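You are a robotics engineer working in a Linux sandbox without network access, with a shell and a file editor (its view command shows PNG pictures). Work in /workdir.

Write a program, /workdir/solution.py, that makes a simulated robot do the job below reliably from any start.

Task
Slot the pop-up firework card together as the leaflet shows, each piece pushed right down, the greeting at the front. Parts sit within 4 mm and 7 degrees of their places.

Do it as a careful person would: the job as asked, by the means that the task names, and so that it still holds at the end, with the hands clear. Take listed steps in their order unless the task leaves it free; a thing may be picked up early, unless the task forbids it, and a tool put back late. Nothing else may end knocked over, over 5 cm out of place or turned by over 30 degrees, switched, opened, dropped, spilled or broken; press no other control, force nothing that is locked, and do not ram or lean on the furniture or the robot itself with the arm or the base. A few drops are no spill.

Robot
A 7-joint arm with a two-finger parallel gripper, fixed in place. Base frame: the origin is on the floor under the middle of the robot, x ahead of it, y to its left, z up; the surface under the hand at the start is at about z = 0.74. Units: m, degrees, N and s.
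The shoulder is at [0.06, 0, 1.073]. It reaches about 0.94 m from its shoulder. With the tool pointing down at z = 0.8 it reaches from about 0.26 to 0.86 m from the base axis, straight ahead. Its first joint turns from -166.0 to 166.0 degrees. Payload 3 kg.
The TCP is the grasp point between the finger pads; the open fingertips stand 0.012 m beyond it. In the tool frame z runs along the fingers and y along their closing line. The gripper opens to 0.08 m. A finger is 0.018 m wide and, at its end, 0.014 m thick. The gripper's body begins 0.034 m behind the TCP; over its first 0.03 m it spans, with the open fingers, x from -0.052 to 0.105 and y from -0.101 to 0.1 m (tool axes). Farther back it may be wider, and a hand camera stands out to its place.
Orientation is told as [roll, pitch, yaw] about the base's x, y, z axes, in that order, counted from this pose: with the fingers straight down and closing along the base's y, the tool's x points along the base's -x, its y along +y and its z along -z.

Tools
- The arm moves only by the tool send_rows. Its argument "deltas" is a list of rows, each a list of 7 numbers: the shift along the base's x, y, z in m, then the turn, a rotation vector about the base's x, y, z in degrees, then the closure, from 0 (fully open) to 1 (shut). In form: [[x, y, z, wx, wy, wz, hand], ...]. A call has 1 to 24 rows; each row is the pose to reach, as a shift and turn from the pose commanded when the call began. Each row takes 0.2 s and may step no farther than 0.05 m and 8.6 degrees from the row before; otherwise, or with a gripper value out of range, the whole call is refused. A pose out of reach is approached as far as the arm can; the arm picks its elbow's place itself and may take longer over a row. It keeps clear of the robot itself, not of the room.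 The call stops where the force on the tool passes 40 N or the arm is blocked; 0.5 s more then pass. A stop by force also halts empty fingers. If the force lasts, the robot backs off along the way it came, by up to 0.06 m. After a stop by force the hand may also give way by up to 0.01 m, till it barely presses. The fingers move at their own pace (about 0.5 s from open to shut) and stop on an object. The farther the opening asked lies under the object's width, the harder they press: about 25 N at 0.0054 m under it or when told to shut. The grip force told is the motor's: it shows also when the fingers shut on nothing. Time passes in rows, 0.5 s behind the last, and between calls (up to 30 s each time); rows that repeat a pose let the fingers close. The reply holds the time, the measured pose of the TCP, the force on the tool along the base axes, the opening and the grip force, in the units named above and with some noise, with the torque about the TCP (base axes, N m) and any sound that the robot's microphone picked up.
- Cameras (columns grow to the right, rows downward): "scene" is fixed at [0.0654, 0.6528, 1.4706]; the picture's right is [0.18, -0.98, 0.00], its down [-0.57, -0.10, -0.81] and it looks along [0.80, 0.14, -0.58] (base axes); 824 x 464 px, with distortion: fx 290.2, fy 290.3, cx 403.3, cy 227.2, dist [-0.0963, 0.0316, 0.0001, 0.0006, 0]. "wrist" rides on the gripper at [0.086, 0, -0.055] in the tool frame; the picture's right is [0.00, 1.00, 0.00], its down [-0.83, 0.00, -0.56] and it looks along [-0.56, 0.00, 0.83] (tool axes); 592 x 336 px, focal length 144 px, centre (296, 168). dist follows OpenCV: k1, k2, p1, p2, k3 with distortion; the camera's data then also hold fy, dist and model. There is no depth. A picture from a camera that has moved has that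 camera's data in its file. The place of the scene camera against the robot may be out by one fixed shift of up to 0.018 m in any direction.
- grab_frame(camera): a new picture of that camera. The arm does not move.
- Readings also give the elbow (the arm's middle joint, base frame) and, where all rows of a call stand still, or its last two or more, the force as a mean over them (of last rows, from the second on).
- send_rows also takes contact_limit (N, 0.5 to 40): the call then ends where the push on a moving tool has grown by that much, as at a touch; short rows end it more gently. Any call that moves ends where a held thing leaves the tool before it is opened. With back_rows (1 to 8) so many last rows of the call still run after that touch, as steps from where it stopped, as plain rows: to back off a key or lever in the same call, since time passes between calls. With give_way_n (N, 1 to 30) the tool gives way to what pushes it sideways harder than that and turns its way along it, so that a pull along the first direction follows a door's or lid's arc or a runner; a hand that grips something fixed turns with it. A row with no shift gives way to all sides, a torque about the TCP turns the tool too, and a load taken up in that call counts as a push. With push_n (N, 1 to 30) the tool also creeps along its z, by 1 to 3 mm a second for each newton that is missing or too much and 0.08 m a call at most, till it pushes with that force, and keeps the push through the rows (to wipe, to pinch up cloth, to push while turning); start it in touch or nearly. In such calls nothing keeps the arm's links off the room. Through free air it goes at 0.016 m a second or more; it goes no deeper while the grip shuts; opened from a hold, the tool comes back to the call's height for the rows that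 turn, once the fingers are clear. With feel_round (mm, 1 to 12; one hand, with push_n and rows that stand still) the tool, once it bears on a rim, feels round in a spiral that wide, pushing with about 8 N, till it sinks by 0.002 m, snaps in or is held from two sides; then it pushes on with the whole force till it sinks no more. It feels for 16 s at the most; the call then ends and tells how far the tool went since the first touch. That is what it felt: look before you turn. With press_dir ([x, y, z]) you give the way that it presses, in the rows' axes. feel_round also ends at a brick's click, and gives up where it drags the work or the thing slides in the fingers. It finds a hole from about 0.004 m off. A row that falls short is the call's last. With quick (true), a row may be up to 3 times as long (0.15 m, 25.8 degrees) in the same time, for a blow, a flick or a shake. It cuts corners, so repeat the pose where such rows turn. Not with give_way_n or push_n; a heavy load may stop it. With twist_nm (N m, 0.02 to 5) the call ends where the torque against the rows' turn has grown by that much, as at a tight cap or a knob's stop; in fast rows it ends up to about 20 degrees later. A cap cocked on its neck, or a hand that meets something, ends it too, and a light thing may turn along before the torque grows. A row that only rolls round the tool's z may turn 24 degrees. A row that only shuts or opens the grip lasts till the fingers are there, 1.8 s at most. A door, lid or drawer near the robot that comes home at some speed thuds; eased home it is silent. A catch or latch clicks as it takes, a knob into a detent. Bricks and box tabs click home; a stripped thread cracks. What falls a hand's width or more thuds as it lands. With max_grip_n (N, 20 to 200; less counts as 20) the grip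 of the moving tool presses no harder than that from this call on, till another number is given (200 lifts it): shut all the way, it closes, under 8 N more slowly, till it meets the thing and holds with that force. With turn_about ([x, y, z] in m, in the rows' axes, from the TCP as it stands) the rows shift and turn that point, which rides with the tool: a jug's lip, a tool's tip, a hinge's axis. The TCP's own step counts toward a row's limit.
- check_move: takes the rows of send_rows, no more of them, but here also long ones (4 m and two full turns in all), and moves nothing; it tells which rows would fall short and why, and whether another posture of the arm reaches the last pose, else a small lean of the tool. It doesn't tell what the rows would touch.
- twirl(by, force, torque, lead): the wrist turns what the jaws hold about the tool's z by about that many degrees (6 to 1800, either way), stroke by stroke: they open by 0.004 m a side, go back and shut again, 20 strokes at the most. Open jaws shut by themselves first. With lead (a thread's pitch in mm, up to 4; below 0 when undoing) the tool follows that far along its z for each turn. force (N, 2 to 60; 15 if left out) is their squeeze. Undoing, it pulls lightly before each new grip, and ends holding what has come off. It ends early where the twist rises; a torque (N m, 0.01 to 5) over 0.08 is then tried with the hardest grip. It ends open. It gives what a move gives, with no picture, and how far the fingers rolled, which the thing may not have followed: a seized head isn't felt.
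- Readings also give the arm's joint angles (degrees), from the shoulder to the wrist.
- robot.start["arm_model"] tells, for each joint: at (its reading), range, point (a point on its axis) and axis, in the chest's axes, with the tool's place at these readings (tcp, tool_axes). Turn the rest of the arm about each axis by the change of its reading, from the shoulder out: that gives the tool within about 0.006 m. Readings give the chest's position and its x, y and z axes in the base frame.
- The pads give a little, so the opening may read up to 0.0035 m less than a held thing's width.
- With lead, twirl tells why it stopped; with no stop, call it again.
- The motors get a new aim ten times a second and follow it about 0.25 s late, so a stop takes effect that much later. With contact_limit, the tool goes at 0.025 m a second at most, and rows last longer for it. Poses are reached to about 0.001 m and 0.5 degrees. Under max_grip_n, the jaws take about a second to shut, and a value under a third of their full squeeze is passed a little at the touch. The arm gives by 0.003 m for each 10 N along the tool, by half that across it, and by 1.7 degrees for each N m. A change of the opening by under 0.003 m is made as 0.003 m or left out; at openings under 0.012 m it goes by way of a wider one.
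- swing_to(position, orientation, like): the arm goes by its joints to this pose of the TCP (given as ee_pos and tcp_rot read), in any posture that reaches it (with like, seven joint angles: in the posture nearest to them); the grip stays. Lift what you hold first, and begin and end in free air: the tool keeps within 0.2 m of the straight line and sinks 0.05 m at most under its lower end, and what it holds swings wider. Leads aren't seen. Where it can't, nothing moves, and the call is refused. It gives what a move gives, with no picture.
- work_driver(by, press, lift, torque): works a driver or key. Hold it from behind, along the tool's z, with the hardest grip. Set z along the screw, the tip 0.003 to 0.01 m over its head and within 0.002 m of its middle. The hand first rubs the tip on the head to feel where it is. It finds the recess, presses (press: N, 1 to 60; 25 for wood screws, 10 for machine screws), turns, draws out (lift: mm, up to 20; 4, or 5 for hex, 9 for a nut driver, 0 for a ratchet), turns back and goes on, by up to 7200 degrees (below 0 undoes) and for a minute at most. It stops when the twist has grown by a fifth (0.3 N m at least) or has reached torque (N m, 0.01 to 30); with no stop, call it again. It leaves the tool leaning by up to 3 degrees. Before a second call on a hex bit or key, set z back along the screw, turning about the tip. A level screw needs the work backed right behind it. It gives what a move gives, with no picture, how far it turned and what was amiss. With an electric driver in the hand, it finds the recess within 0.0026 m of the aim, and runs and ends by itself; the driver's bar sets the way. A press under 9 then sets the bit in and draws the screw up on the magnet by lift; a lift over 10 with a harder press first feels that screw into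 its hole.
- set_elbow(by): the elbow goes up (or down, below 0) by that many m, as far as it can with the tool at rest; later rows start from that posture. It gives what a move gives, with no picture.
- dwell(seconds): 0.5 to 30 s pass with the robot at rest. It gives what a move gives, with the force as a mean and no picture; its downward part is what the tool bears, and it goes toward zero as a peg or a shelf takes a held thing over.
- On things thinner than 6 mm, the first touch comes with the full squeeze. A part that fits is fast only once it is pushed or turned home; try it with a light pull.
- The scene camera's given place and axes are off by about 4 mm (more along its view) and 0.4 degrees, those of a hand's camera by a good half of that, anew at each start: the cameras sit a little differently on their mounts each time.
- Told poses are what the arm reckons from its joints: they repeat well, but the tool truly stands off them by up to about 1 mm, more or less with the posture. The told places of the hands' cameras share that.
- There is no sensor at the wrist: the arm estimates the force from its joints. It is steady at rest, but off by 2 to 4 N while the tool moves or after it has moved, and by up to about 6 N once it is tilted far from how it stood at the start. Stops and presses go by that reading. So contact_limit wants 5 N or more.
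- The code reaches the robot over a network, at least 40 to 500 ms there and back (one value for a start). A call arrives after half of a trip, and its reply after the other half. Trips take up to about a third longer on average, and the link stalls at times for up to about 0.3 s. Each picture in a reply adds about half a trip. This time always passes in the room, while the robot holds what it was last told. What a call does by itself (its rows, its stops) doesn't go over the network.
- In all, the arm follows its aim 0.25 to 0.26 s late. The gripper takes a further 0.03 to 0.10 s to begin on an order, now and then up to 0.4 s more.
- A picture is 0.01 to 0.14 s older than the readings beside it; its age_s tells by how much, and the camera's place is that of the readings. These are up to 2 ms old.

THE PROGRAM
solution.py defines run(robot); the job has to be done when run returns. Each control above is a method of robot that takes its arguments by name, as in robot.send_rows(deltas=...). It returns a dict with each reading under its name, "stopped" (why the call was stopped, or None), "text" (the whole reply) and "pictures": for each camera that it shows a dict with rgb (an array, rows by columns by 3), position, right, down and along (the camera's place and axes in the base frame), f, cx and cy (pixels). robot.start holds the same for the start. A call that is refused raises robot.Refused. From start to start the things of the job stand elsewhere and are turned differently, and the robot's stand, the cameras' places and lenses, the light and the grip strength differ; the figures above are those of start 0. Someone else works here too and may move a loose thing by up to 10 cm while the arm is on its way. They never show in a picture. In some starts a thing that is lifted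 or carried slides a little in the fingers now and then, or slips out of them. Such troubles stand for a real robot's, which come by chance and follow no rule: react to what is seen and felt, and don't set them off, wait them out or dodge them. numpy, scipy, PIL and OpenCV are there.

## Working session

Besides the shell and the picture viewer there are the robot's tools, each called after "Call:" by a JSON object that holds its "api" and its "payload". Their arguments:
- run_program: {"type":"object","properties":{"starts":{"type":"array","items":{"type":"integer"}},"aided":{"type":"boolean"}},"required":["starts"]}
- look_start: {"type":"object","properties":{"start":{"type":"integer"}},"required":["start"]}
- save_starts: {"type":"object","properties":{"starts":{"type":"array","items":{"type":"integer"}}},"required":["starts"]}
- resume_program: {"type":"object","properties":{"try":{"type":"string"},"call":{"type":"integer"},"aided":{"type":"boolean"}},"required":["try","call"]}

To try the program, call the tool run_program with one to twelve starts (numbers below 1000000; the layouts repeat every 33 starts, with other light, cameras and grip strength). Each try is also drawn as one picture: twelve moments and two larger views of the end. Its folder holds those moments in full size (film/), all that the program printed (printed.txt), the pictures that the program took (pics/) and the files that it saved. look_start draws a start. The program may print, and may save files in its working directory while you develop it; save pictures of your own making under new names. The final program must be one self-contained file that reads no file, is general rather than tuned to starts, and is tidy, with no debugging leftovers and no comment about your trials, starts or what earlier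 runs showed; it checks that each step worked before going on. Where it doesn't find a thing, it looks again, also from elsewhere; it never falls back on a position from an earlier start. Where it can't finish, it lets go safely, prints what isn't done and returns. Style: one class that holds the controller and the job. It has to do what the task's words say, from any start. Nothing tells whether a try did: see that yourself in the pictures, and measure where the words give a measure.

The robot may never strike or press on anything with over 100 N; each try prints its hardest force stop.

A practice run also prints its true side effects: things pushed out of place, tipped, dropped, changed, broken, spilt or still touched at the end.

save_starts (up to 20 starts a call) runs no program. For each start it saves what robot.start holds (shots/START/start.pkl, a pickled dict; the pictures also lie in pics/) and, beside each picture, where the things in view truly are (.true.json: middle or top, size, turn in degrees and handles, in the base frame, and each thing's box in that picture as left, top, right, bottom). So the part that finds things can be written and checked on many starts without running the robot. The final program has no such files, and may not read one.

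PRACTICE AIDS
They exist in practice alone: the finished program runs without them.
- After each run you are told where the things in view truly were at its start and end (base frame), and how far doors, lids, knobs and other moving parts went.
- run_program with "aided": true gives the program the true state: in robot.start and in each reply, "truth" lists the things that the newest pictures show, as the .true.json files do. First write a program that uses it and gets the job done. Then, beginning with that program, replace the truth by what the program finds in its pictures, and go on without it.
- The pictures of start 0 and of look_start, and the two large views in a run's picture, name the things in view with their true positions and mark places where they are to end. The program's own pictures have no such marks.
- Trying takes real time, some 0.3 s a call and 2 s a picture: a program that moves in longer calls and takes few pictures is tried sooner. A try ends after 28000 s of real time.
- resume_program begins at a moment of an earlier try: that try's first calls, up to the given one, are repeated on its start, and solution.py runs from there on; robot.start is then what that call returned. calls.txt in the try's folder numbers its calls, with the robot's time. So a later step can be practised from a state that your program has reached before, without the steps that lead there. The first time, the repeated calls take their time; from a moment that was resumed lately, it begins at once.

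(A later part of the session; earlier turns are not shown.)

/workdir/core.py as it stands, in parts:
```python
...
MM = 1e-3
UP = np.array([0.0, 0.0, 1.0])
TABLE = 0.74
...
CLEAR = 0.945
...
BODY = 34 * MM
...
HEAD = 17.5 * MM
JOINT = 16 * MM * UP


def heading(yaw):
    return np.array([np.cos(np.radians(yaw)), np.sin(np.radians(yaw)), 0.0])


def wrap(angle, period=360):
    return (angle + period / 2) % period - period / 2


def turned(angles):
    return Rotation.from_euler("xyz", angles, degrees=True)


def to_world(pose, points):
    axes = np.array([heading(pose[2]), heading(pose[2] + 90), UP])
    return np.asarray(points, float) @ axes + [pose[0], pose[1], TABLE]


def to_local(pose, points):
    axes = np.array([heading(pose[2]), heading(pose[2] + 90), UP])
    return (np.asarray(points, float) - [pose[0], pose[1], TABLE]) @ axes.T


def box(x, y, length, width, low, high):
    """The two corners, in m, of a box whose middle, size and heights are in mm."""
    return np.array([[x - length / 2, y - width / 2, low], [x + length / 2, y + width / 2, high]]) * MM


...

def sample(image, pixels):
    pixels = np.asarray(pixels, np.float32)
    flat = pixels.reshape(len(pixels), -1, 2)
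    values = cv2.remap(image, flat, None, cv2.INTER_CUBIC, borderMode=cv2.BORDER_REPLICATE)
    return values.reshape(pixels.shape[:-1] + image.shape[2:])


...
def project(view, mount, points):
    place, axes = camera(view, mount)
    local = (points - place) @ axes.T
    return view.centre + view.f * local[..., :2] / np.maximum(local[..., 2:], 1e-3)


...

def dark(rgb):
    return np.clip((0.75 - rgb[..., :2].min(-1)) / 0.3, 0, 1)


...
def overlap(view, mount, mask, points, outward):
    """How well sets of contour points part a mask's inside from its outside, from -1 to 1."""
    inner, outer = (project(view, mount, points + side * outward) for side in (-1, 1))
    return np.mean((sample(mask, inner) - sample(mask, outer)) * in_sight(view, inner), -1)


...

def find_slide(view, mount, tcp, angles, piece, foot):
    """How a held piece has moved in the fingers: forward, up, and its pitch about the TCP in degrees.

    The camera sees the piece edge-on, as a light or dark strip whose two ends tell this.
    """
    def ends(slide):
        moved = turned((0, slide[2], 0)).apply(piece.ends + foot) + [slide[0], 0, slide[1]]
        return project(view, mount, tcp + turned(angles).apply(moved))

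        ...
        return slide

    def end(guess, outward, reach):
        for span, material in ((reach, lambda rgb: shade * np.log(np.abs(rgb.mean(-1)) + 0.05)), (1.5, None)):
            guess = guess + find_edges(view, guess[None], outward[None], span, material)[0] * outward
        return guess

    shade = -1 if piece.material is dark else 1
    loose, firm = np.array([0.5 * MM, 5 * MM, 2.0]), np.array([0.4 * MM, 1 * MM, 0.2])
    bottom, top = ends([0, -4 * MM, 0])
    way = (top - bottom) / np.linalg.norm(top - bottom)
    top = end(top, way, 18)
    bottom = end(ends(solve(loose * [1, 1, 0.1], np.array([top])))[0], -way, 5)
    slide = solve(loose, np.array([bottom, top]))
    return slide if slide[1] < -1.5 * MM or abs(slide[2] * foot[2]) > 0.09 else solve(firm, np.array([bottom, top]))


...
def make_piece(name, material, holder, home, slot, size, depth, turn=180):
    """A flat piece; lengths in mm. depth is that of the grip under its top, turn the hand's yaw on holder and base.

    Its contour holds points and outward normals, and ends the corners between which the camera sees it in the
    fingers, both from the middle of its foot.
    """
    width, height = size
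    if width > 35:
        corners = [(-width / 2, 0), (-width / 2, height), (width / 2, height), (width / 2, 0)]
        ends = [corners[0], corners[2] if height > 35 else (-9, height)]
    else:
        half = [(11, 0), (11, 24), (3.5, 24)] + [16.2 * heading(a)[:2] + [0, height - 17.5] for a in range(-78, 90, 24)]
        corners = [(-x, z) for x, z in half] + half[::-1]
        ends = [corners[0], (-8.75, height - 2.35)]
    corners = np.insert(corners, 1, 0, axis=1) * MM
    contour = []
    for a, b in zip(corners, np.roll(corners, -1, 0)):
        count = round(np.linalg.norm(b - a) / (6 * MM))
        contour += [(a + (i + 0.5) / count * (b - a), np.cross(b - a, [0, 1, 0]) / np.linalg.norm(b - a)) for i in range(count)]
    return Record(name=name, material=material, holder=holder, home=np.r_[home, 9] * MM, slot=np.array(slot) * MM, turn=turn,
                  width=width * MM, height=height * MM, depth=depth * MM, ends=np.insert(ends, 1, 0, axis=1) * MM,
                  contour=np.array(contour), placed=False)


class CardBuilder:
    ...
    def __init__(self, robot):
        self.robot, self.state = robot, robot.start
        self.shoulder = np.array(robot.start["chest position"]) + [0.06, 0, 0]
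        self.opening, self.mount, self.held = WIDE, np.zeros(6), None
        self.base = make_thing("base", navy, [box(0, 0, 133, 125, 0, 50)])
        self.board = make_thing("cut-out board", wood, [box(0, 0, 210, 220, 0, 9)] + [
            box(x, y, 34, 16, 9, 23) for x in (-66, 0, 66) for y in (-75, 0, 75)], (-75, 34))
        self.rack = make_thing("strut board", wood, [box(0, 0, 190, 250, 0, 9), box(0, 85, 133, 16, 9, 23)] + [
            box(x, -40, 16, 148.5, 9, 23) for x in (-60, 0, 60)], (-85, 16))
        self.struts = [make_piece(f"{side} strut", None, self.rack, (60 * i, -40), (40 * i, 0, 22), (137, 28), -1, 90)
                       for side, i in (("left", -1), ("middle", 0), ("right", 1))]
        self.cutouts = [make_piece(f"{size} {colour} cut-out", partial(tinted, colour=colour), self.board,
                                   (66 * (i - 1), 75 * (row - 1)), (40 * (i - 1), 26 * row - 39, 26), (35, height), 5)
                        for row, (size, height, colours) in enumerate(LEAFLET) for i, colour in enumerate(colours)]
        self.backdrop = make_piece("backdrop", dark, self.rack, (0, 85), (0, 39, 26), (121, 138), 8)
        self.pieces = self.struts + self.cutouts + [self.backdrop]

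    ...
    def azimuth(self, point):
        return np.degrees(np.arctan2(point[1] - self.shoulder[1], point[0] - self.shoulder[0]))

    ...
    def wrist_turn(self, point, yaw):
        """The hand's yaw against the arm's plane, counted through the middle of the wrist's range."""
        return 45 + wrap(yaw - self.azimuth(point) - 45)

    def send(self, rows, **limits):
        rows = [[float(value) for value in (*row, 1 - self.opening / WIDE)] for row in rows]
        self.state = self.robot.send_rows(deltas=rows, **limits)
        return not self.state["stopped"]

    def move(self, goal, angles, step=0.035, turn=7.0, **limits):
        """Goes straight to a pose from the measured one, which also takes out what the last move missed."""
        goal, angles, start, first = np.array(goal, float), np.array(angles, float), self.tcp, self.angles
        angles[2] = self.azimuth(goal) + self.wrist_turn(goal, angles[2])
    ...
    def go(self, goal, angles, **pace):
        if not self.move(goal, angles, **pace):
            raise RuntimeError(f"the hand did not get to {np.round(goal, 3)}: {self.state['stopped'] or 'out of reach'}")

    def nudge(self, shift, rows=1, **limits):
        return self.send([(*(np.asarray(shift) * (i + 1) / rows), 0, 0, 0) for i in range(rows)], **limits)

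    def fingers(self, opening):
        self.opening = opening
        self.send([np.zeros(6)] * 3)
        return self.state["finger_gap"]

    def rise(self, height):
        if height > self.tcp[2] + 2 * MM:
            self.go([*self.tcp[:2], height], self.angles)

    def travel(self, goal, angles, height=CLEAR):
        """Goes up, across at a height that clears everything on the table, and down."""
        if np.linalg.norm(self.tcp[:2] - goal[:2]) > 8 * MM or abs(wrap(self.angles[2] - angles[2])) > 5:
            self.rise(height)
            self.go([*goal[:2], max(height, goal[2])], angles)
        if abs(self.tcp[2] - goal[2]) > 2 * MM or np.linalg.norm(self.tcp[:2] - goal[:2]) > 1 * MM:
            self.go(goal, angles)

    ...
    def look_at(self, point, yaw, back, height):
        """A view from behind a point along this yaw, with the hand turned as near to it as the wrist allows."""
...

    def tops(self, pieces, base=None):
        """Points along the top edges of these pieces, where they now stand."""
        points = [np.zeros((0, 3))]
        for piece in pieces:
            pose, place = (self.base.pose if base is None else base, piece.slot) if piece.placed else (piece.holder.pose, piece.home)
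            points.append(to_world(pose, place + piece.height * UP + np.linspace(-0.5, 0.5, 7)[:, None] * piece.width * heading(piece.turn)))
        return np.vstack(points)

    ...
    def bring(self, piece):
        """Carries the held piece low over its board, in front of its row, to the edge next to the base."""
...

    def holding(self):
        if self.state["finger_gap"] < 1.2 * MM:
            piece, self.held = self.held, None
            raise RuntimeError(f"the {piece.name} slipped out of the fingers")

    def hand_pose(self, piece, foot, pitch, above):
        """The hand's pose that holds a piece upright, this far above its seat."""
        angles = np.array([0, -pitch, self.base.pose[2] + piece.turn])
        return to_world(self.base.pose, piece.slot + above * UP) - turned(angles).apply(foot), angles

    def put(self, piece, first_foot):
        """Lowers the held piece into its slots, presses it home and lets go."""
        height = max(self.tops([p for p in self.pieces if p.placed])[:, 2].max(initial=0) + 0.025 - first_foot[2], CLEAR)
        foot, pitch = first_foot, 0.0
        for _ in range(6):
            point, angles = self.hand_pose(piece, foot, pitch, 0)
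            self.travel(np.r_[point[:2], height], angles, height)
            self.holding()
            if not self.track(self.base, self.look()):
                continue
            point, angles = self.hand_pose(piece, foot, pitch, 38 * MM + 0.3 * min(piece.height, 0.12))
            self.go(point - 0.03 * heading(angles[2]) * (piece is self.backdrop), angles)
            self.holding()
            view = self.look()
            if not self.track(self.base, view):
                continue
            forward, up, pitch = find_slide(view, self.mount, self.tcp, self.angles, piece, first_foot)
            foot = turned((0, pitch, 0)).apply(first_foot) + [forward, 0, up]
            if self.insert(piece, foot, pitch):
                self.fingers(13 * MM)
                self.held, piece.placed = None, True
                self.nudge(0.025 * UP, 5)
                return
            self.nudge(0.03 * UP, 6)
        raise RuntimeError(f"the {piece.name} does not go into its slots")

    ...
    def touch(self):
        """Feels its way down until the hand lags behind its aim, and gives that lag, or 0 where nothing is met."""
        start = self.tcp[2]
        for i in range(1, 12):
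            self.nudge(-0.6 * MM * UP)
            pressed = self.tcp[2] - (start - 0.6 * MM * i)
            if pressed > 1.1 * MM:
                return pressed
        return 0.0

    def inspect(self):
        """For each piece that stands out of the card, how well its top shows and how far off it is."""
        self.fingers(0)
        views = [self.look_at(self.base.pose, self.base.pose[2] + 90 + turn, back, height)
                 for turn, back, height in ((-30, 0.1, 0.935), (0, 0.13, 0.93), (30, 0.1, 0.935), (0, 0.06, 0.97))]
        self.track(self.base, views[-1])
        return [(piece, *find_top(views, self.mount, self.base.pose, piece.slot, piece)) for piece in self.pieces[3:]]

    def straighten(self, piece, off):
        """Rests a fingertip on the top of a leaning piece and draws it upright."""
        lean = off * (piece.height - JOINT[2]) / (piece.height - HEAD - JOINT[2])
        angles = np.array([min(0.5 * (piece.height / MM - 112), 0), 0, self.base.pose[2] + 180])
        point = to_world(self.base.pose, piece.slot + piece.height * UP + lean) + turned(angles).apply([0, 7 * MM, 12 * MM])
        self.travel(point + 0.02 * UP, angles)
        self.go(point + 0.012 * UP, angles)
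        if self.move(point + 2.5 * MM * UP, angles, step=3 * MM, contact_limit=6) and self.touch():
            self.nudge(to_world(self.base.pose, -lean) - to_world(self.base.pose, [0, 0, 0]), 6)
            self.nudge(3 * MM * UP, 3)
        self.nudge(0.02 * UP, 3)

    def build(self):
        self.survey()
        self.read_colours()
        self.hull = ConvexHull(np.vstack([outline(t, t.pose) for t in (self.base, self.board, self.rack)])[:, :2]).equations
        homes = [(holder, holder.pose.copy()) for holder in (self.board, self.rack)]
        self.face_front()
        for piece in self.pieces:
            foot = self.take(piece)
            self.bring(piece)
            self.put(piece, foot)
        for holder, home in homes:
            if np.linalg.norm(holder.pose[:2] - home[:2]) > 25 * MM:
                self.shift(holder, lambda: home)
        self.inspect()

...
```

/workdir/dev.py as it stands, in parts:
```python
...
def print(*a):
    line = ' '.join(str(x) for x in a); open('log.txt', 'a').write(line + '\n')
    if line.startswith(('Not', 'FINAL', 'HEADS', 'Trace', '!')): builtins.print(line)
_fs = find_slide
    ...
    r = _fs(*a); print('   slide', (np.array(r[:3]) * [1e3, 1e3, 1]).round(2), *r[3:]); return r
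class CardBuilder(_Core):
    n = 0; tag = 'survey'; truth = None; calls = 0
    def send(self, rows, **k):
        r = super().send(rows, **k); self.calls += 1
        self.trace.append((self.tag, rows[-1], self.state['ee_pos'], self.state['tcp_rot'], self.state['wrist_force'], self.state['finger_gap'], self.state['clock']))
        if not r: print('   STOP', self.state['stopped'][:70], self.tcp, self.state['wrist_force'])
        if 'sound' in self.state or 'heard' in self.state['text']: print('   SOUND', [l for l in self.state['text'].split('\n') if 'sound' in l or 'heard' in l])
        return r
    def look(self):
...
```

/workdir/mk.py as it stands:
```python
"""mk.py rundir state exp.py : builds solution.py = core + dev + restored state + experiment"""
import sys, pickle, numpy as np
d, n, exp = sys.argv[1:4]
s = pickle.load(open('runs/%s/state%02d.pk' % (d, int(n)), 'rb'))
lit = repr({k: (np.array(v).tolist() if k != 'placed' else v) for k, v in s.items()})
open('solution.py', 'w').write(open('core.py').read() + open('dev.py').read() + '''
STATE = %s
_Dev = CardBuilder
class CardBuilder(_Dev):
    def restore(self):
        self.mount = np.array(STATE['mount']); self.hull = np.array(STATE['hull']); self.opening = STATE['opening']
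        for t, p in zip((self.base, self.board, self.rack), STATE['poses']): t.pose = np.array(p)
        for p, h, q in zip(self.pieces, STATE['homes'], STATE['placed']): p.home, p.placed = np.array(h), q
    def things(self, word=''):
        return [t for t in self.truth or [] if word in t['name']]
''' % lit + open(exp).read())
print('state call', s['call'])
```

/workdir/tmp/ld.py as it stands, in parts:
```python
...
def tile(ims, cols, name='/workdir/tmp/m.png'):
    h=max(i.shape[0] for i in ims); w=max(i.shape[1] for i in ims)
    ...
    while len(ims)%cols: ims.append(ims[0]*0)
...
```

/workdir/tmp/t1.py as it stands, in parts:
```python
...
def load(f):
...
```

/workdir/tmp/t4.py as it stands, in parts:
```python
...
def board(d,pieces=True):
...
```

```bash
cd /workdir && cp core.py tmp/core_v17.py && python3 - <<'EOF'
s=open('core.py').read()

s=s.replace('''JOINT = 16 * MM * UP
''','''JOINT = 16 * MM * UP
# Free places left of the cut-out board, where a fallen piece is laid flat and where it is stood up.
LAY, STAND = np.array([-190, -100, 0]) * MM, np.array([-125, -95, 0]) * MM
''')

s=s.replace('''def sample(image, pixels):''','''def hand_points(width):
    """Points that fill the hand and the way of its fingers, as they close on a thing of this width in mm."""
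    parts = [(box(0, 0, 104, 202, 34, 74), 8), (box(-81, 0, 58, 110, 34, 74), 8)]
    for side, (thickness, low, high) in itertools.product((-1, 1), ((20, -12, 6), (30, 6, 34))):
        parts.append((box(0, side * (width + thickness) / 2, 18, thickness, low, high), 5))
    ticks = [[np.linspace(a, b, int((b - a) / (step * MM)) + 2) for a, b in corners.T] for corners, step in parts]
    return np.vstack([np.stack(np.meshgrid(*axes), -1).reshape(-1, 3) for axes in ticks])


def sunk(points, blocks):
    """How far points have to rise to clear the table and these boxes, each of which comes with its pose."""
    depths = [TABLE - points[:, 2].min()]
    for pose, (low, high) in blocks:
        local = to_local(pose, points)
        over = ((local[:, :2] > low[:2] - 1.5 * MM) & (local[:, :2] < high[:2] + 1.5 * MM)).all(1)
        depths.append(high[2] - local[over, 2].min(initial=1.0))
    return max(depths)


def sample(image, pixels):''')

s=s.replace('''def find_slide(view, mount''','''def find_loose(views, mount, piece, centre, twins):
    """Searches near a centre for a piece that may lie in any way, leaving out the outlines of its twins in colour.

    Gives how well it shows, the place of its foot and its rotation.
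    """
    def scores(places, turns, bands):
        axes = turns.as_matrix().transpose(0, 2, 1)
        points = places[:, None] + (piece.contour[:, 0] - pivot) @ axes
        fits = [overlap(view, mount, mask, points, band * MM * piece.contour[:, 1] @ axes)
                for view, mask in zip(views, masks) for band in bands]
        return np.mean(fits, 0) - 10 * np.maximum(TABLE - points[..., 2].min(1), 0)

    random, masks, pivot = np.random.default_rng(0), [], max(piece.height - HEAD, piece.height / 2) * UP
    for view in views:
        mask = piece.material(view.rgb)
        for twin in twins:
            corners = [np.int32(project(view, mount, twin).round())]
            mask = cv2.polylines(cv2.fillPoly(mask, corners, 0), corners, True, 0, 5)
        masks.append(cv2.GaussianBlur(mask, (0, 0), 0.7))
    grid = np.mgrid[-160:160:5, -160:160:5, 2:130:5].reshape(3, 64, -1).transpose(1, 2, 0) * MM + [*centre[:2], TABLE]
    shown = [sample(cv2.GaussianBlur(mask, (0, 0), 2.5), project(view, mount, grid)) for view, mask in zip(views, masks)]
    solid = np.maximum(np.sort(shown, 0)[:len(views) // 2 + 1].mean(0).ravel(), 1e-3) ** 4
    places = random.choice(grid.reshape(-1, 3), 6000, p=solid / solid.sum())
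    turns = Rotation.random(len(places), random)
    best = scores(places, turns, (3.8,))
    for count, rounds, spread, bands in ((300, 16, 5, (3.8,)), (40, 40, 2.5, (3.8,)), (10, 100, 1, (2, 3.8))):
        keep = np.argsort(-best)[:count]
        places, turns = places[keep], turns[keep]
        for _ in range(rounds):
            parents = np.tile(np.arange(count), 7)
            steps = spread * random.uniform(0.1, 1, (7 * count, 1)) ** 2 * random.normal(size=(7 * count, 6))
            steps[:count] = 0
            places = places[parents] + steps[:, :3] * MM
            turns = turns[parents] * Rotation.from_rotvec(steps[:, 3:] * [2, 2, 6], degrees=True)
            best = scores(places, turns, bands)
            keep = np.argmax(best.reshape(7, count), 0) * count + np.arange(count)
            places, turns, best = places[keep], turns[keep], best[keep]
    i = np.argmax(best)
    return best[i], places[i] - turns[i].apply(pivot), turns[i]


def find_slide(view, mount''')

s=s.replace("np.array([0.4 * MM, 1 * MM, 0.2])","np.array([0.4 * MM, 0.35 * MM, 0.2])")

s=s.replace('''        ends = [corners[0], corners[2] if height > 35 else (-9, height)]
''','''        ends, waists = [corners[0], corners[2] if height > 35 else (-9, height)], []
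''')
s=s.replace('''        ends = [corners[0], (-8.75, height - 2.35)]
''','''        ends = [corners[0], (-8.75, height - 2.35)]
        waists = [(height - 42, 7)] * (height > 80) + [(height - 17.5, 35), (12, 22)]
''')
s=s.replace("contour=np.array(contour), placed=False)","contour=np.array(contour), waists=waists, placed=False, lost=None)")
s=s.replace('''fingers, both from the middle of its foot.
''','''fingers, both from the middle of its foot. Its waists are the heights and widths at which it can be pinched.
''')
s=s.replace("def dark(rgb):",'''def pale(rgb):
    return np.clip((rgb.min(-1) / (rgb.max(-1) + 0.01) - 0.7) / 0.1, 0, 1) * np.clip((rgb.mean(-1) - 1.05) / 0.15, 0, 1)


def dark(rgb):''')
s=s.replace('f"{side} strut", None,','f"{side} strut", pale,')

s=s.replace('''        self.state = self.robot.send_rows(deltas=rows, **limits)
        return''','''        self.state = self.robot.send_rows(deltas=rows, **limits)
        if self.held and self.state["finger_gap"] < 1.2 * MM:
            piece, self.held = self.held, None
            piece.lost = self.tcp
            raise LookupError(f"the {piece.name} slipped out of the fingers")
        return''')
a=s.index("    def holding(self):"); b=s.index("    def hand_pose(")
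s=s[:a]+s[b:]
s=s.replace("            self.holding()\n","")

s=s.replace('''    def tops(self, pieces, base=None):
        """Points along the top edges of these pieces, where they now stand."""
        points = [np.zeros((0, 3))]
        for piece in pieces:
            pose, place = (self.base.pose if base is None else base, piece.slot) if piece.placed else (piece.holder.pose, piece.home)
''','''    def where(self, piece):
        return (self.base.pose, piece.slot) if piece.placed else (piece.holder.pose, piece.home)

    def tops(self, pieces):
        """Points along the top edges of these pieces, where they now stand."""
        points = [np.zeros((0, 3))]
        for piece in pieces:
            pose, place = self.where(piece)
''')

s=s.replace('''        height = max(self.tops([p for p in self.pieces if p.placed])[:, 2].max(initial=0) + 0.025 - first_foot[2], CLEAR)
''','''        height = max(self.tops(self.cutouts)[:, 2].max() + 0.02 - first_foot[2], CLEAR)
''')
s=s.replace('''                self.fingers(13 * MM)
                self.held, piece.placed = None, True
''','''                self.held, piece.placed, piece.lost = None, True, None
                self.fingers(13 * MM)
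''')
s=s.replace("if pressed > 1.1 * MM:","if pressed > 1.6 * MM:").replace("for i in range(1, 12):","for i in range(1, 14):")

a=s.index("    def straighten("); b=s.index("    def build(")
s=s[:a]+'''    # Picking up a fallen piece

    def blocks(self):
        """The boxes that the hand has to keep clear of."""
        blocks = [(thing.pose, corners) for thing in (self.base, self.board, self.rack) for corners in thing.boxes]
        for piece in self.pieces:
            if piece.lost is None:
                pose, place = self.where(piece)
                half = np.abs(heading(piece.turn)) * piece.width / 2 + np.abs(heading(piece.turn + 90)) * 5 * MM
                blocks.append((pose, place + np.array([-half, half + (piece.height + 2 * MM) * UP])))
        return blocks

    def seek(self, piece):
        """Looks for a fallen piece from all sides; gives the place of its foot and its rotation."""
        twins = [to_world(pose, place + other.contour[:, 0]) for other in self.pieces for pose, place in [self.where(other)]
                 if other.lost is None and other.name.split()[1:] == piece.name.split()[1:]]
        centres = [piece.lost, to_world(piece.holder.pose, [0, -0.1, 0]), self.base.pose, piece.holder.pose]
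        self.fingers(20 * MM)
        for _ in range(6):
            centre = centres.pop(0)
            views = [self.look_at(centre, self.azimuth(centre) + turn, 0.07, 0.925) for turn in (-60, 10, 80, 150)]
            score, foot, turn = find_loose(views, self.mount, piece, centre, twins)
            middle = foot + turn.apply(piece.height / 2 * UP)
            if score > 0.35 and np.linalg.norm(middle[:2] - centre[:2]) < 0.06:
                break
            centres = [middle] * int(score > 0.25) + centres + [centre]
        else:
            raise RuntimeError(f"the {piece.name} fell and is nowhere to be seen")
        piece.lost, along = middle, turn.apply(UP)
        if abs(along[2]) < 0.07 and middle[2] < TABLE + 4.5 * MM:
            turn = turned((90, 0, 90 + np.degrees(np.arctan2(along[1], along[0]))))
            foot = np.r_[middle[:2], TABLE + 1.5 * MM] - turn.apply(piece.height / 2 * UP)
        return foot, turn

    def in_hand(self, tcp, angles, foot, along):
        """A gripped piece's foot in the hand's frame, and the hand's pitch at which it would stand upright."""
        foot, along = turned(angles).inv().apply([foot - tcp, along])
        return foot * [1, 0, 1], -np.degrees(np.arctan2(along[0], along[2]))

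    def stand_pose(self, foot, pitch):
        angles = np.array([0, pitch, self.board.pose[2] + 180])
        return to_world(self.board.pose, STAND) - turned(angles).apply(foot), angles

    def choose_grip(self, piece, foot, turn):
        """The grip on a fallen piece that keeps clear of everything and brings it nearest to standing upright."""
        across, normal, along = turn.as_matrix().T
        blocks, contour, grips = self.blocks(), foot + turn.apply(piece.contour[:, 0]), []
        holds = [(np.cross(along, UP + normal * np.sign(normal[2])), *waist) for waist in piece.waists]
        if abs(normal[2]) < 0.25:
            holds += [(normal, height, 3) for height in [(piece.height - piece.depth) / MM - 4] + [h for h, _ in piece.waists]]
        for (rank, (closing, height, width)), side in itertools.product(enumerate(holds), (-90, 90)):
            yaw, hand = np.degrees(np.arctan2(closing[1], closing[0])) + side, hand_points(width)
            spot = foot + height * MM * along - width / 2 * MM * abs(across[2]) * UP
            if not -95 < self.wrist_turn(spot, yaw) < 185:
                continue
            for pitch, shift in itertools.product(range(-20, 41, 10), (0, -6.5 * MM, 6.5 * MM)):
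                angles = np.array([0, pitch, yaw])
                tcp = spot - turned(angles).apply([shift, 0, -4 * MM])
                tcp += max(sunk(tcp + turned(angles).apply(hand), blocks), 0) * UP
                local = turned(angles).inv().apply(np.vstack([spot, contour]) - tcp)
                bite = min(local[0, 2] + 12 * MM, 6 * MM)
                if bite < -0.5 * MM or abs(local[0, 0]) > 8 * MM or local[:, 2].max() > BODY - 3 * MM:
                    continue
                held, upright = self.in_hand(tcp, angles, foot, along)
                point, lean = self.stand_pose(held, upright)
                ready = width == 3 and abs(upright) < 4 and held[2] > piece.depth - piece.height - 6 * MM * -1 - 12 * MM
                ready = ready and held[2] < piece.depth - piece.height + 3 * MM
                stands = -22 < upright < 75 and sunk(point + turned(lean).apply(hand), blocks) < -3 * MM
                merit = 20 * ready + 10 * stands + bite / MM - 0.02 * abs(pitch) - 0.5 * rank - 100 * abs(shift)
                grips.append(Record(merit=merit, tcp=tcp, angles=angles, width=width * MM, ready=ready, stands=stands))
        return max(grips, key=lambda grip: grip.merit, default=None)

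    def recover(self, piece):
        """Picks a fallen piece up and stands it on the table, until it can be taken upright by its faces.

        Gives the place of its foot in the hand's frame, or None where the hand can't get at it.
        """
        for _ in range(8):
            foot, turn = self.seek(piece)
            grip = self.choose_grip(piece, foot, turn)
            if grip is None:
                return None
            self.fingers(grip.width + 12 * MM)
            self.travel(grip.tcp + 0.03 * UP, grip.angles)
            self.move(grip.tcp + 6 * MM * UP, grip.angles, step=5 * MM, contact_limit=6)
            self.move(grip.tcp - 2 * MM * UP * (not grip.ready), grip.angles, step=1 * MM, contact_limit=6)
            self.opening = 0
            self.send([np.zeros(6)] * 6, max_grip_n=200 if grip.ready else 20)
            if 1.5 * MM < self.state["finger_gap"] < grip.width + 3 * MM:
                self.held = piece
                foot, pitch = self.in_hand(self.tcp, self.angles, foot, turn.apply(UP))
                self.nudge(0.03 * UP, 6)
                if grip.ready:
                    return foot
                self.set_down(piece, foot, pitch, grip.stands)
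            self.let_go(grip.width + 12 * MM)
        return None

    def set_down(self, piece, foot, pitch, upright):
        """Takes the held piece to the free place beside the board and lowers it until it touches the table."""
        point, angles = self.stand_pose(foot, pitch)
        if not upright:
            angles = np.array([0, np.clip(wrap(pitch - 90, 180), -20, 40), self.board.pose[2] + 90 * np.sign(pitch)])
            contour = turned(angles).apply(foot + turned((0, -pitch, 0)).apply(piece.contour[:, 0]))
            point = to_world(self.board.pose, LAY) - contour[np.argmax(piece.contour[:, 0, 2])] + heading(self.board.pose[2] - 90) * HEAD
            point += sunk(point + np.vstack([contour - 1.5 * MM * UP, turned(angles).apply(hand_points(3))]), []) * UP
        self.travel(point + 0.03 * UP, angles, 1.0)
        self.move(point + 6 * MM * UP, angles, step=5 * MM, contact_limit=6)
        self.move(point + 2.5 * MM * UP, angles, step=1 * MM, contact_limit=6)
        self.nudge(self.touch() * UP)
        piece.lost = self.tcp

    def let_go(self, opening):
        """Opens the fingers and draws them back, up and upright."""
        self.held, self.opening = None, opening
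        self.send([np.zeros(6)] * 4, max_grip_n=200)
        self.move(self.tcp + turned(self.angles).apply(0.04 * UP), self.angles, step=0.01)
        self.rise(CLEAR)
        self.go(self.tcp, [0, 0, self.angles[2]])

    # The job

    def install(self, piece):
        for _ in range(4):
            try:
                foot = self.take(piece) if piece.lost is None else self.recover(piece)
                if foot is not None:
                    if piece.lost is None:
                        self.bring(piece)
                    self.put(piece, foot)
                return
            except LookupError as trouble:
                print(f"Trouble: {trouble}.")

'''+s[b:]
s=s.replace('''        for piece in self.pieces:
            foot = self.take(piece)
            self.bring(piece)
            self.put(piece, foot)
''','''        for step in (self.pieces[i:i + 3] for i in range(0, 13, 3)):
            for piece in step * 2:
                if not piece.placed:
                    self.install(piece)
            if not all(piece.placed for piece in step):
                raise RuntimeError("a fallen piece could not be picked up")
''')
s=s.replace('''                ready = width == 3 and abs(upright) < 4 and held[2] > piece.depth - piece.height - 6 * MM * -1 - 12 * MM
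                ready = ready and held[2] < piece.depth - piece.height + 3 * MM
''','''                ready = width == 3 and abs(upright) < 4 and held[2] < piece.depth - piece.height + 3 * MM
''')
open('core.py','w').write(s)

d=open('dev.py').read()
d=d.replace("'Trace', '!')","'Trace', '!', 'Trouble')")
d=d.replace('''    def inspect(self):''','''    def nearest(self, piece, c):
        ts = [t for t in self.truth or [] if (piece.name.split()[0] + ' fire' if 'cut' in piece.name else piece.name.split()[-1][:5]) in t['name']]
        return min(ts, key=lambda t: np.linalg.norm(np.array(t['centre']) - c), default=None)
    def seek(self, piece):
        self.tag = 'seek ' + piece.name; foot, turn = super().seek(piece); c = foot + turn.apply(piece.height / 2 * UP); x, y, z = turn.as_matrix().T
        t = self.nearest(piece, c)
        print('! seek v%d' % (self.n - 1), piece.name[:11], '%.2f' % LAST[0], (to_local(self.board.pose, c) * 1e3).round(), 'yaw %d roll %d tilt %d' % (wrap(np.degrees(np.arctan2(x[1], x[0])) - self.board.pose[2], 180), np.degrees(np.arcsin(x[2])), np.degrees(np.arccos(z[2]))),
              *(['err', ((c - t['centre']) * 1e3).round(), t['tilt']] if t else [])); return foot, turn
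    def choose_grip(self, *a):
        g = super().choose_grip(*a); self.tag = 'grip'
        print('!  grip', g and 'w%d pitch %d ready %d stands %d merit %.1f' % (g.width * 1e3, g.angles[1], g.ready, g.stands, g.merit)); return g
    def inspect(self):''')
d=d.replace("class CardBuilder(_Core):",'''_fl = find_loose; LAST = [0]
def find_loose(*a):
    r = _fl(*a); LAST[0] = r[0]; print('   loose', r[0], r[1]); return r
class CardBuilder(_Core):''')
d=d.replace('''        r = super().send(rows, **k); self.calls += 1
''','''        self.calls += 1; r = super().send(rows, **k)
''')
open('dev.py','w').write(d)
EOF
cat > tmp/e7.py <<'EOF'
    fuse = None
    def send(self, rows, **k):
        if self.held and self.fuse is not None and self.held.lost is None:
            if self.fuse < len(rows):
                n, self.fuse = self.fuse, None
                rows = [[*map(float, r), 1.0 if i < n else 0.9] for i, r in enumerate(list(rows)[:n + 3])] 
                self.state = self.robot.send_rows(deltas=rows); self.state = self.robot.send_rows(deltas=[[0, 0, 0, 0, 0, 0, 0.9]] * 2)
                piece, self.held = self.held, None; piece.lost = self.tcp; self.opening = 0.008
                raise LookupError('dropped %s at %s' % (piece.name[:11], (to_local(self.board.pose, self.tcp) * 1e3).round()))
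            self.fuse -= len(rows)
        return super().send(rows, **k)
    def take(self, piece):
        self.fuse = int(self.rng.integers(LO, HI)) if 'cut' in piece.name else None
        return super().take(piece)
    def build(self):
        self.restore(); self.rng = np.random.default_rng(SEED)
        for step in (self.pieces[i:i + 3] for i in range(0, 13, 3)):
            for piece in step * 2:
                if not piece.placed:
                    self.install(piece)
            for piece in step:
                if not piece.placed: print('! FAILED', piece.name)
        self.inspect()
SEED, LO, HI = 1, 4, 26
EOF
python3 mk.py 017_start9 3 tmp/e7.py && python3 -c "import ast;ast.parse(open('/workdir/solution.py').read())"
cat > tmp/t14.py <<'EOF'
from ld import *
import glob
for d in sorted(glob.glob('/workdir/runs/01[2-7]_*')):
    for f in sorted(glob.glob(d+'/v*.pkl'))[10:40]:
        p=pickle.load(open(f,'rb')); T=[t for t in p.get('truth') or [] if not any(w in t['name'] for w in('firework','strut','backdrop','cut-out','pop-up'))]
        if T and p['poses'][1] is not None:
            print(d[-11:], [(t['name'][:12],(to_local(p['poses'][1],np.array(t.get('corners') or [t['centre']]))[:,:2]*1e3).round().tolist()) for t in T]); break
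EOF
cd tmp; python3 t14.py
```

```text
state call 145
/012_start0 [('yellow baby ', [[400.0, 45.0], [265.0, 45.0], [266.0, -125.0], [433.0, -126.0]])]
012_start11 [('yellow baby ', [[394.0, 27.0], [260.0, 34.0], [252.0, -136.0], [418.0, -145.0]])]
/012_start2 [('yellow baby ', [[396.0, 31.0], [261.0, 35.0], [255.0, -135.0], [423.0, -142.0]])]
/012_start4 [('yellow baby ', [[412.0, 22.0], [277.0, 31.0], [267.0, -140.0], [434.0, -151.0]])]
/012_start5 [('yellow baby ', [[403.0, -5.0], [269.0, 13.0], [247.0, -156.0], [413.0, -179.0]])]
/012_start7 [('yellow baby ', [[392.0, 62.0], [257.0, 60.0], [261.0, -110.0], [428.0, -108.0]])]
/012_start9 [('yellow baby ', [[386.0, -4.0], [252.0, 13.0], [233.0, -157.0], [399.0, -177.0]])]
/013_start1 [('yellow baby ', [[-399.0, -41.0], [-264.0, -42.0], [-265.0, 128.0], [-432.0, 130.0]])]
/013_start6 [('yellow baby ', [[-417.0, 4.0], [-283.0, -13.0], [-264.0, 157.0], [-430.0, 178.0]])]
/015_start0 [('yellow baby ', [[400.0, 43.0], [265.0, 43.0], [266.0, -127.0], [432.0, -128.0]])]
/015_start1 [('yellow baby ', [[-399.0, -42.0], [-264.0, -43.0], [-265.0, 128.0], [-432.0, 129.0]])]
/015_start2 [('yellow baby ', [[396.0, 30.0], [261.0, 35.0], [255.0, -135.0], [423.0, -143.0]])]
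/015_start6 [('yellow baby ', [[-417.0, 5.0], [-283.0, -12.0], [-263.0, 157.0], [-429.0, 179.0]])]
/016_start1 [('yellow baby ', [[-399.0, -42.0], [-264.0, -43.0], [-265.0, 128.0], [-432.0, 129.0]])]
/016_start3 [('yellow baby ', [[-397.0, -11.0], [-262.0, -23.0], [-249.0, 147.0], [-415.0, 162.0]])]
/016_start4 [('yellow baby ', [[412.0, 23.0], [278.0, 31.0], [268.0, -139.0], [434.0, -151.0]])]
/016_start5 [('yellow baby ', [[403.0, -5.0], [268.0, 13.0], [246.0, -156.0], [412.0, -179.0]])]
017_start10 [('yellow baby ', [[-398.0, -39.0], [-262.0, -41.0], [-260.0, 129.0], [-427.0, 133.0]])]
017_start11 [('yellow baby ', [[394.0, 26.0], [260.0, 34.0], [252.0, -137.0], [419.0, -145.0]])]
017_start12 [('yellow baby ', [[-400.0, -44.0], [-265.0, -43.0], [-266.0, 127.0], [-434.0, 128.0]])]
017_start13 [('yellow baby ', [[389.0, 45.0], [253.0, 46.0], [253.0, -124.0], [420.0, -126.0]])]
017_start14 [('yellow baby ', [[399.0, 53.0], [264.0, 52.0], [267.0, -119.0], [434.0, -118.0]])]
/017_start7 [('yellow baby ', [[392.0, 60.0], [257.0, 58.0], [261.0, -112.0], [428.0, -110.0]])]
/017_start8 [('yellow baby ', [[-393.0, -16.0], [-258.0, -27.0], [-244.0, 143.0], [-411.0, 157.0]])]
/017_start9 [('yellow baby ', [[386.0, -5.0], [252.0, 12.0], [232.0, -157.0], [398.0, -178.0]])]
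```

Call:
{"api": "resume_program", "payload": {"try": "017_start9", "call": 145, "aided": true}}

```text
start 9: the program ran to its end; ended at 2762 s after 1775 calls; force stops 0; side effects: none; picture: runs/027_start9/film.png
truly, at the start (base frame, m): pop-up card base middle [0.582, 0.296, 0.765], turned 100.0 degrees; slotted card strut middle [0.734, 0.209, 0.763], turned 31.0 degrees; slotted card strut middle [0.765, 0.158, 0.763], turned 31.0 degrees; slotted card strut middle [0.795, 0.106, 0.763], turned 31.0 degrees; short firework cut-out middle [0.362, 0.465, 0.781], turned -38.0 degrees; short firework cut-out middle [0.414, 0.424, 0.781], turned -38.0 degrees; short firework cut-out middle [0.311, 0.506, 0.781], turned -38.0 degrees; medium firework cut-out middle [0.461, 0.483, 0.794], turned -38.0 degrees; medium firework cut-out middle [0.357, 0.565, 0.794], turned -38.0 degrees; medium firework cut-out middle [0.409, 0.524, 0.794], turned -38.0 degrees; tall firework cut-out middle [0.404, 0.625, 0.807], turned -38.0 degrees; tall firework cut-out middle [0.508, 0.544, 0.807], turned -38.0 degrees; tall firework cut-out middle [0.456, 0.584, 0.807], turned -38.0 degrees; night sky backdrop middle [0.87, 0.22, 0.818], turned -59.0 degrees
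truly, at the end (base frame, m): pop-up card base middle [0.582, 0.311, 0.765], turned -41.0 degrees; slotted card strut middle [0.552, 0.338, 0.776], turned 49.0 degrees; slotted card strut middle [0.582, 0.312, 0.776], turned 48.0 degrees; slotted card strut middle [0.612, 0.285, 0.776], turned 49.0 degrees; short firework cut-out middle [0.528, 0.309, 0.798], turned 139.0 degrees; short firework cut-out middle [0.556, 0.282, 0.798], turned -41.0 degrees; short firework cut-out middle [0.204, 0.575, 0.741], turned 135.0 degrees; medium firework cut-out middle [0.547, 0.326, 0.811], turned 139.0 degrees; medium firework cut-out middle [0.234, 0.571, 0.741], turned -38.0 degrees; medium firework cut-out middle [0.602, 0.274, 0.811], turned -41.0 degrees; tall firework cut-out middle [0.506, 0.355, 0.741], turned -40.0 degrees; tall firework cut-out middle [0.588, 0.319, 0.824], turned -42.0 degrees; tall firework cut-out middle [0.456, 0.582, 0.807], turned -38.0 degrees; night sky backdrop middle [0.87, 0.22, 0.818], turned -59.0 degrees; strut board middle [0.799, 0.178, 0.751], turned -59.0 degrees; pop-up card leaflet middle [0.783, 0.594, 0.873], turned -53.0 degrees
 medium pink 0.72 [  0. -56.  23.] yaw -1 roll -3 tilt 77 err [ 0. -0.  1.] 75
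!  grip w7 pitch -10 ready 0 stands 1 merit 15.2
! seek v146 medium pink 0.73 [-150.  -93.    6.] yaw -86 roll -2 tilt 86 err [-0. -0.  1.] 85
!  grip w7 pitch 0 ready 0 stands 0 merit 6.0
! seek v150 medium pink 0.75 [-186.  -78.    9.] yaw 2 roll -2 tilt 90 err [ 1. -0.  1.] 90
!  grip w7 pitch -20 ready 0 stands 1 merit 15.6
! seek v158 medium pink 0.76 [ -75. -104.   12.] yaw -87 roll 4 tilt 90 err [ 0. -0.  2.] 90
!  grip w22 pitch -10 ready 0 stands 0 merit 4.1
! seek v162 medium pink 0.80 [-190.  -75.    7.] yaw 0 roll 0 tilt 88 err [ 0. -0.  1.] 88
!  grip w7 pitch -20 ready 0 stands 1 merit 14.9
! seek v166 medium pink 0.74 [ -80. -106.   12.] yaw -78 roll -2 tilt 89 err [ 0. -0.  2.] 90
!  grip w22 pitch 0 ready 0 stands 0 merit 4.3
! seek v170 medium pink 0.80 [-189.  -76.    5.] yaw 0 roll 3 tilt 90 err [ 1. -0.  1.] 90
!  grip w7 pitch -20 ready 0 stands 1 merit 13.9
! seek v174 medium pink 0.49 [-123.  -95.   45.] yaw -85 roll 1 tilt 1 err [-0. -0.  0.] 1
!  grip w3 pitch 0 ready 1 stands 1 merit 34.5
! seek v181 medium teal 0.72 [-167.  -72.    1.] yaw -1 roll 0 tilt 89 err [ 1. -0.  0.] 90
!  grip w7 pitch 0 ready 0 stands 0 merit 1.5
! seek v185 medium teal 0.69 [-166.  -72.    1.] yaw 0 roll 0 tilt 90 err [0. 0. 0.] 90
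!  grip w7 pitch 0 ready 0 stands 0 merit 1.5
! seek v189 medium teal 0.69 [-166.  -72.    1.] yaw 0 roll 0 tilt 89 err [0. 0. 0.] 90
!  grip w7 pitch 0 ready 0 stands 0 merit 1.5
! seek v193 medium teal 0.70 [-165.  -72.    1.] yaw 0 roll 0 tilt 89 err [ 1. -0.  0.] 90
!  grip w7 pitch 0 ready 0 stands 0 merit 1.5
! seek v197 medium teal 0.71 [-165.  -71.    1.] yaw 0 roll 0 tilt 90 err [ 1. -0.  0.] 90
!  grip w7 pitch 0 ready 0 stands 0 merit 1.5
! seek v201 medium teal 0.70 [-165.  -71.    1.] yaw 0 roll 0 tilt 89 err [ 1. -0.  0.] 90
!  grip w7 pitch 0 ready 0 stands 0 merit 1.5
! seek v205 medium teal 0.70 [-165.  -71.    1.] yaw 0 roll 0 tilt 90 err [ 1. -0.  0.] 90
!  grip w7 pitch 0 ready 0 stands 0 merit 1.5
! seek v209 medium teal 0.69 [-166.  -71.    1.] yaw 1 roll 0 tilt 90 err [ 1. -0.  0.] 90
!  grip w7 pitch 0 ready 0 stands 0 merit 1.5
! FAILED medium teal cut-out
Trouble: dropped tall teal c at [228. -45. 256.].
! seek v214 tall teal c 0.41 [180. -74.   1.] yaw -1 roll 0 tilt 89 err [-0. -1.  0.] 90
!  grip None
Trouble: dropped tall pink c at [266. -47. 170.].
Not finished: the tall pink cut-out fell and is nowhere to be seen.
```

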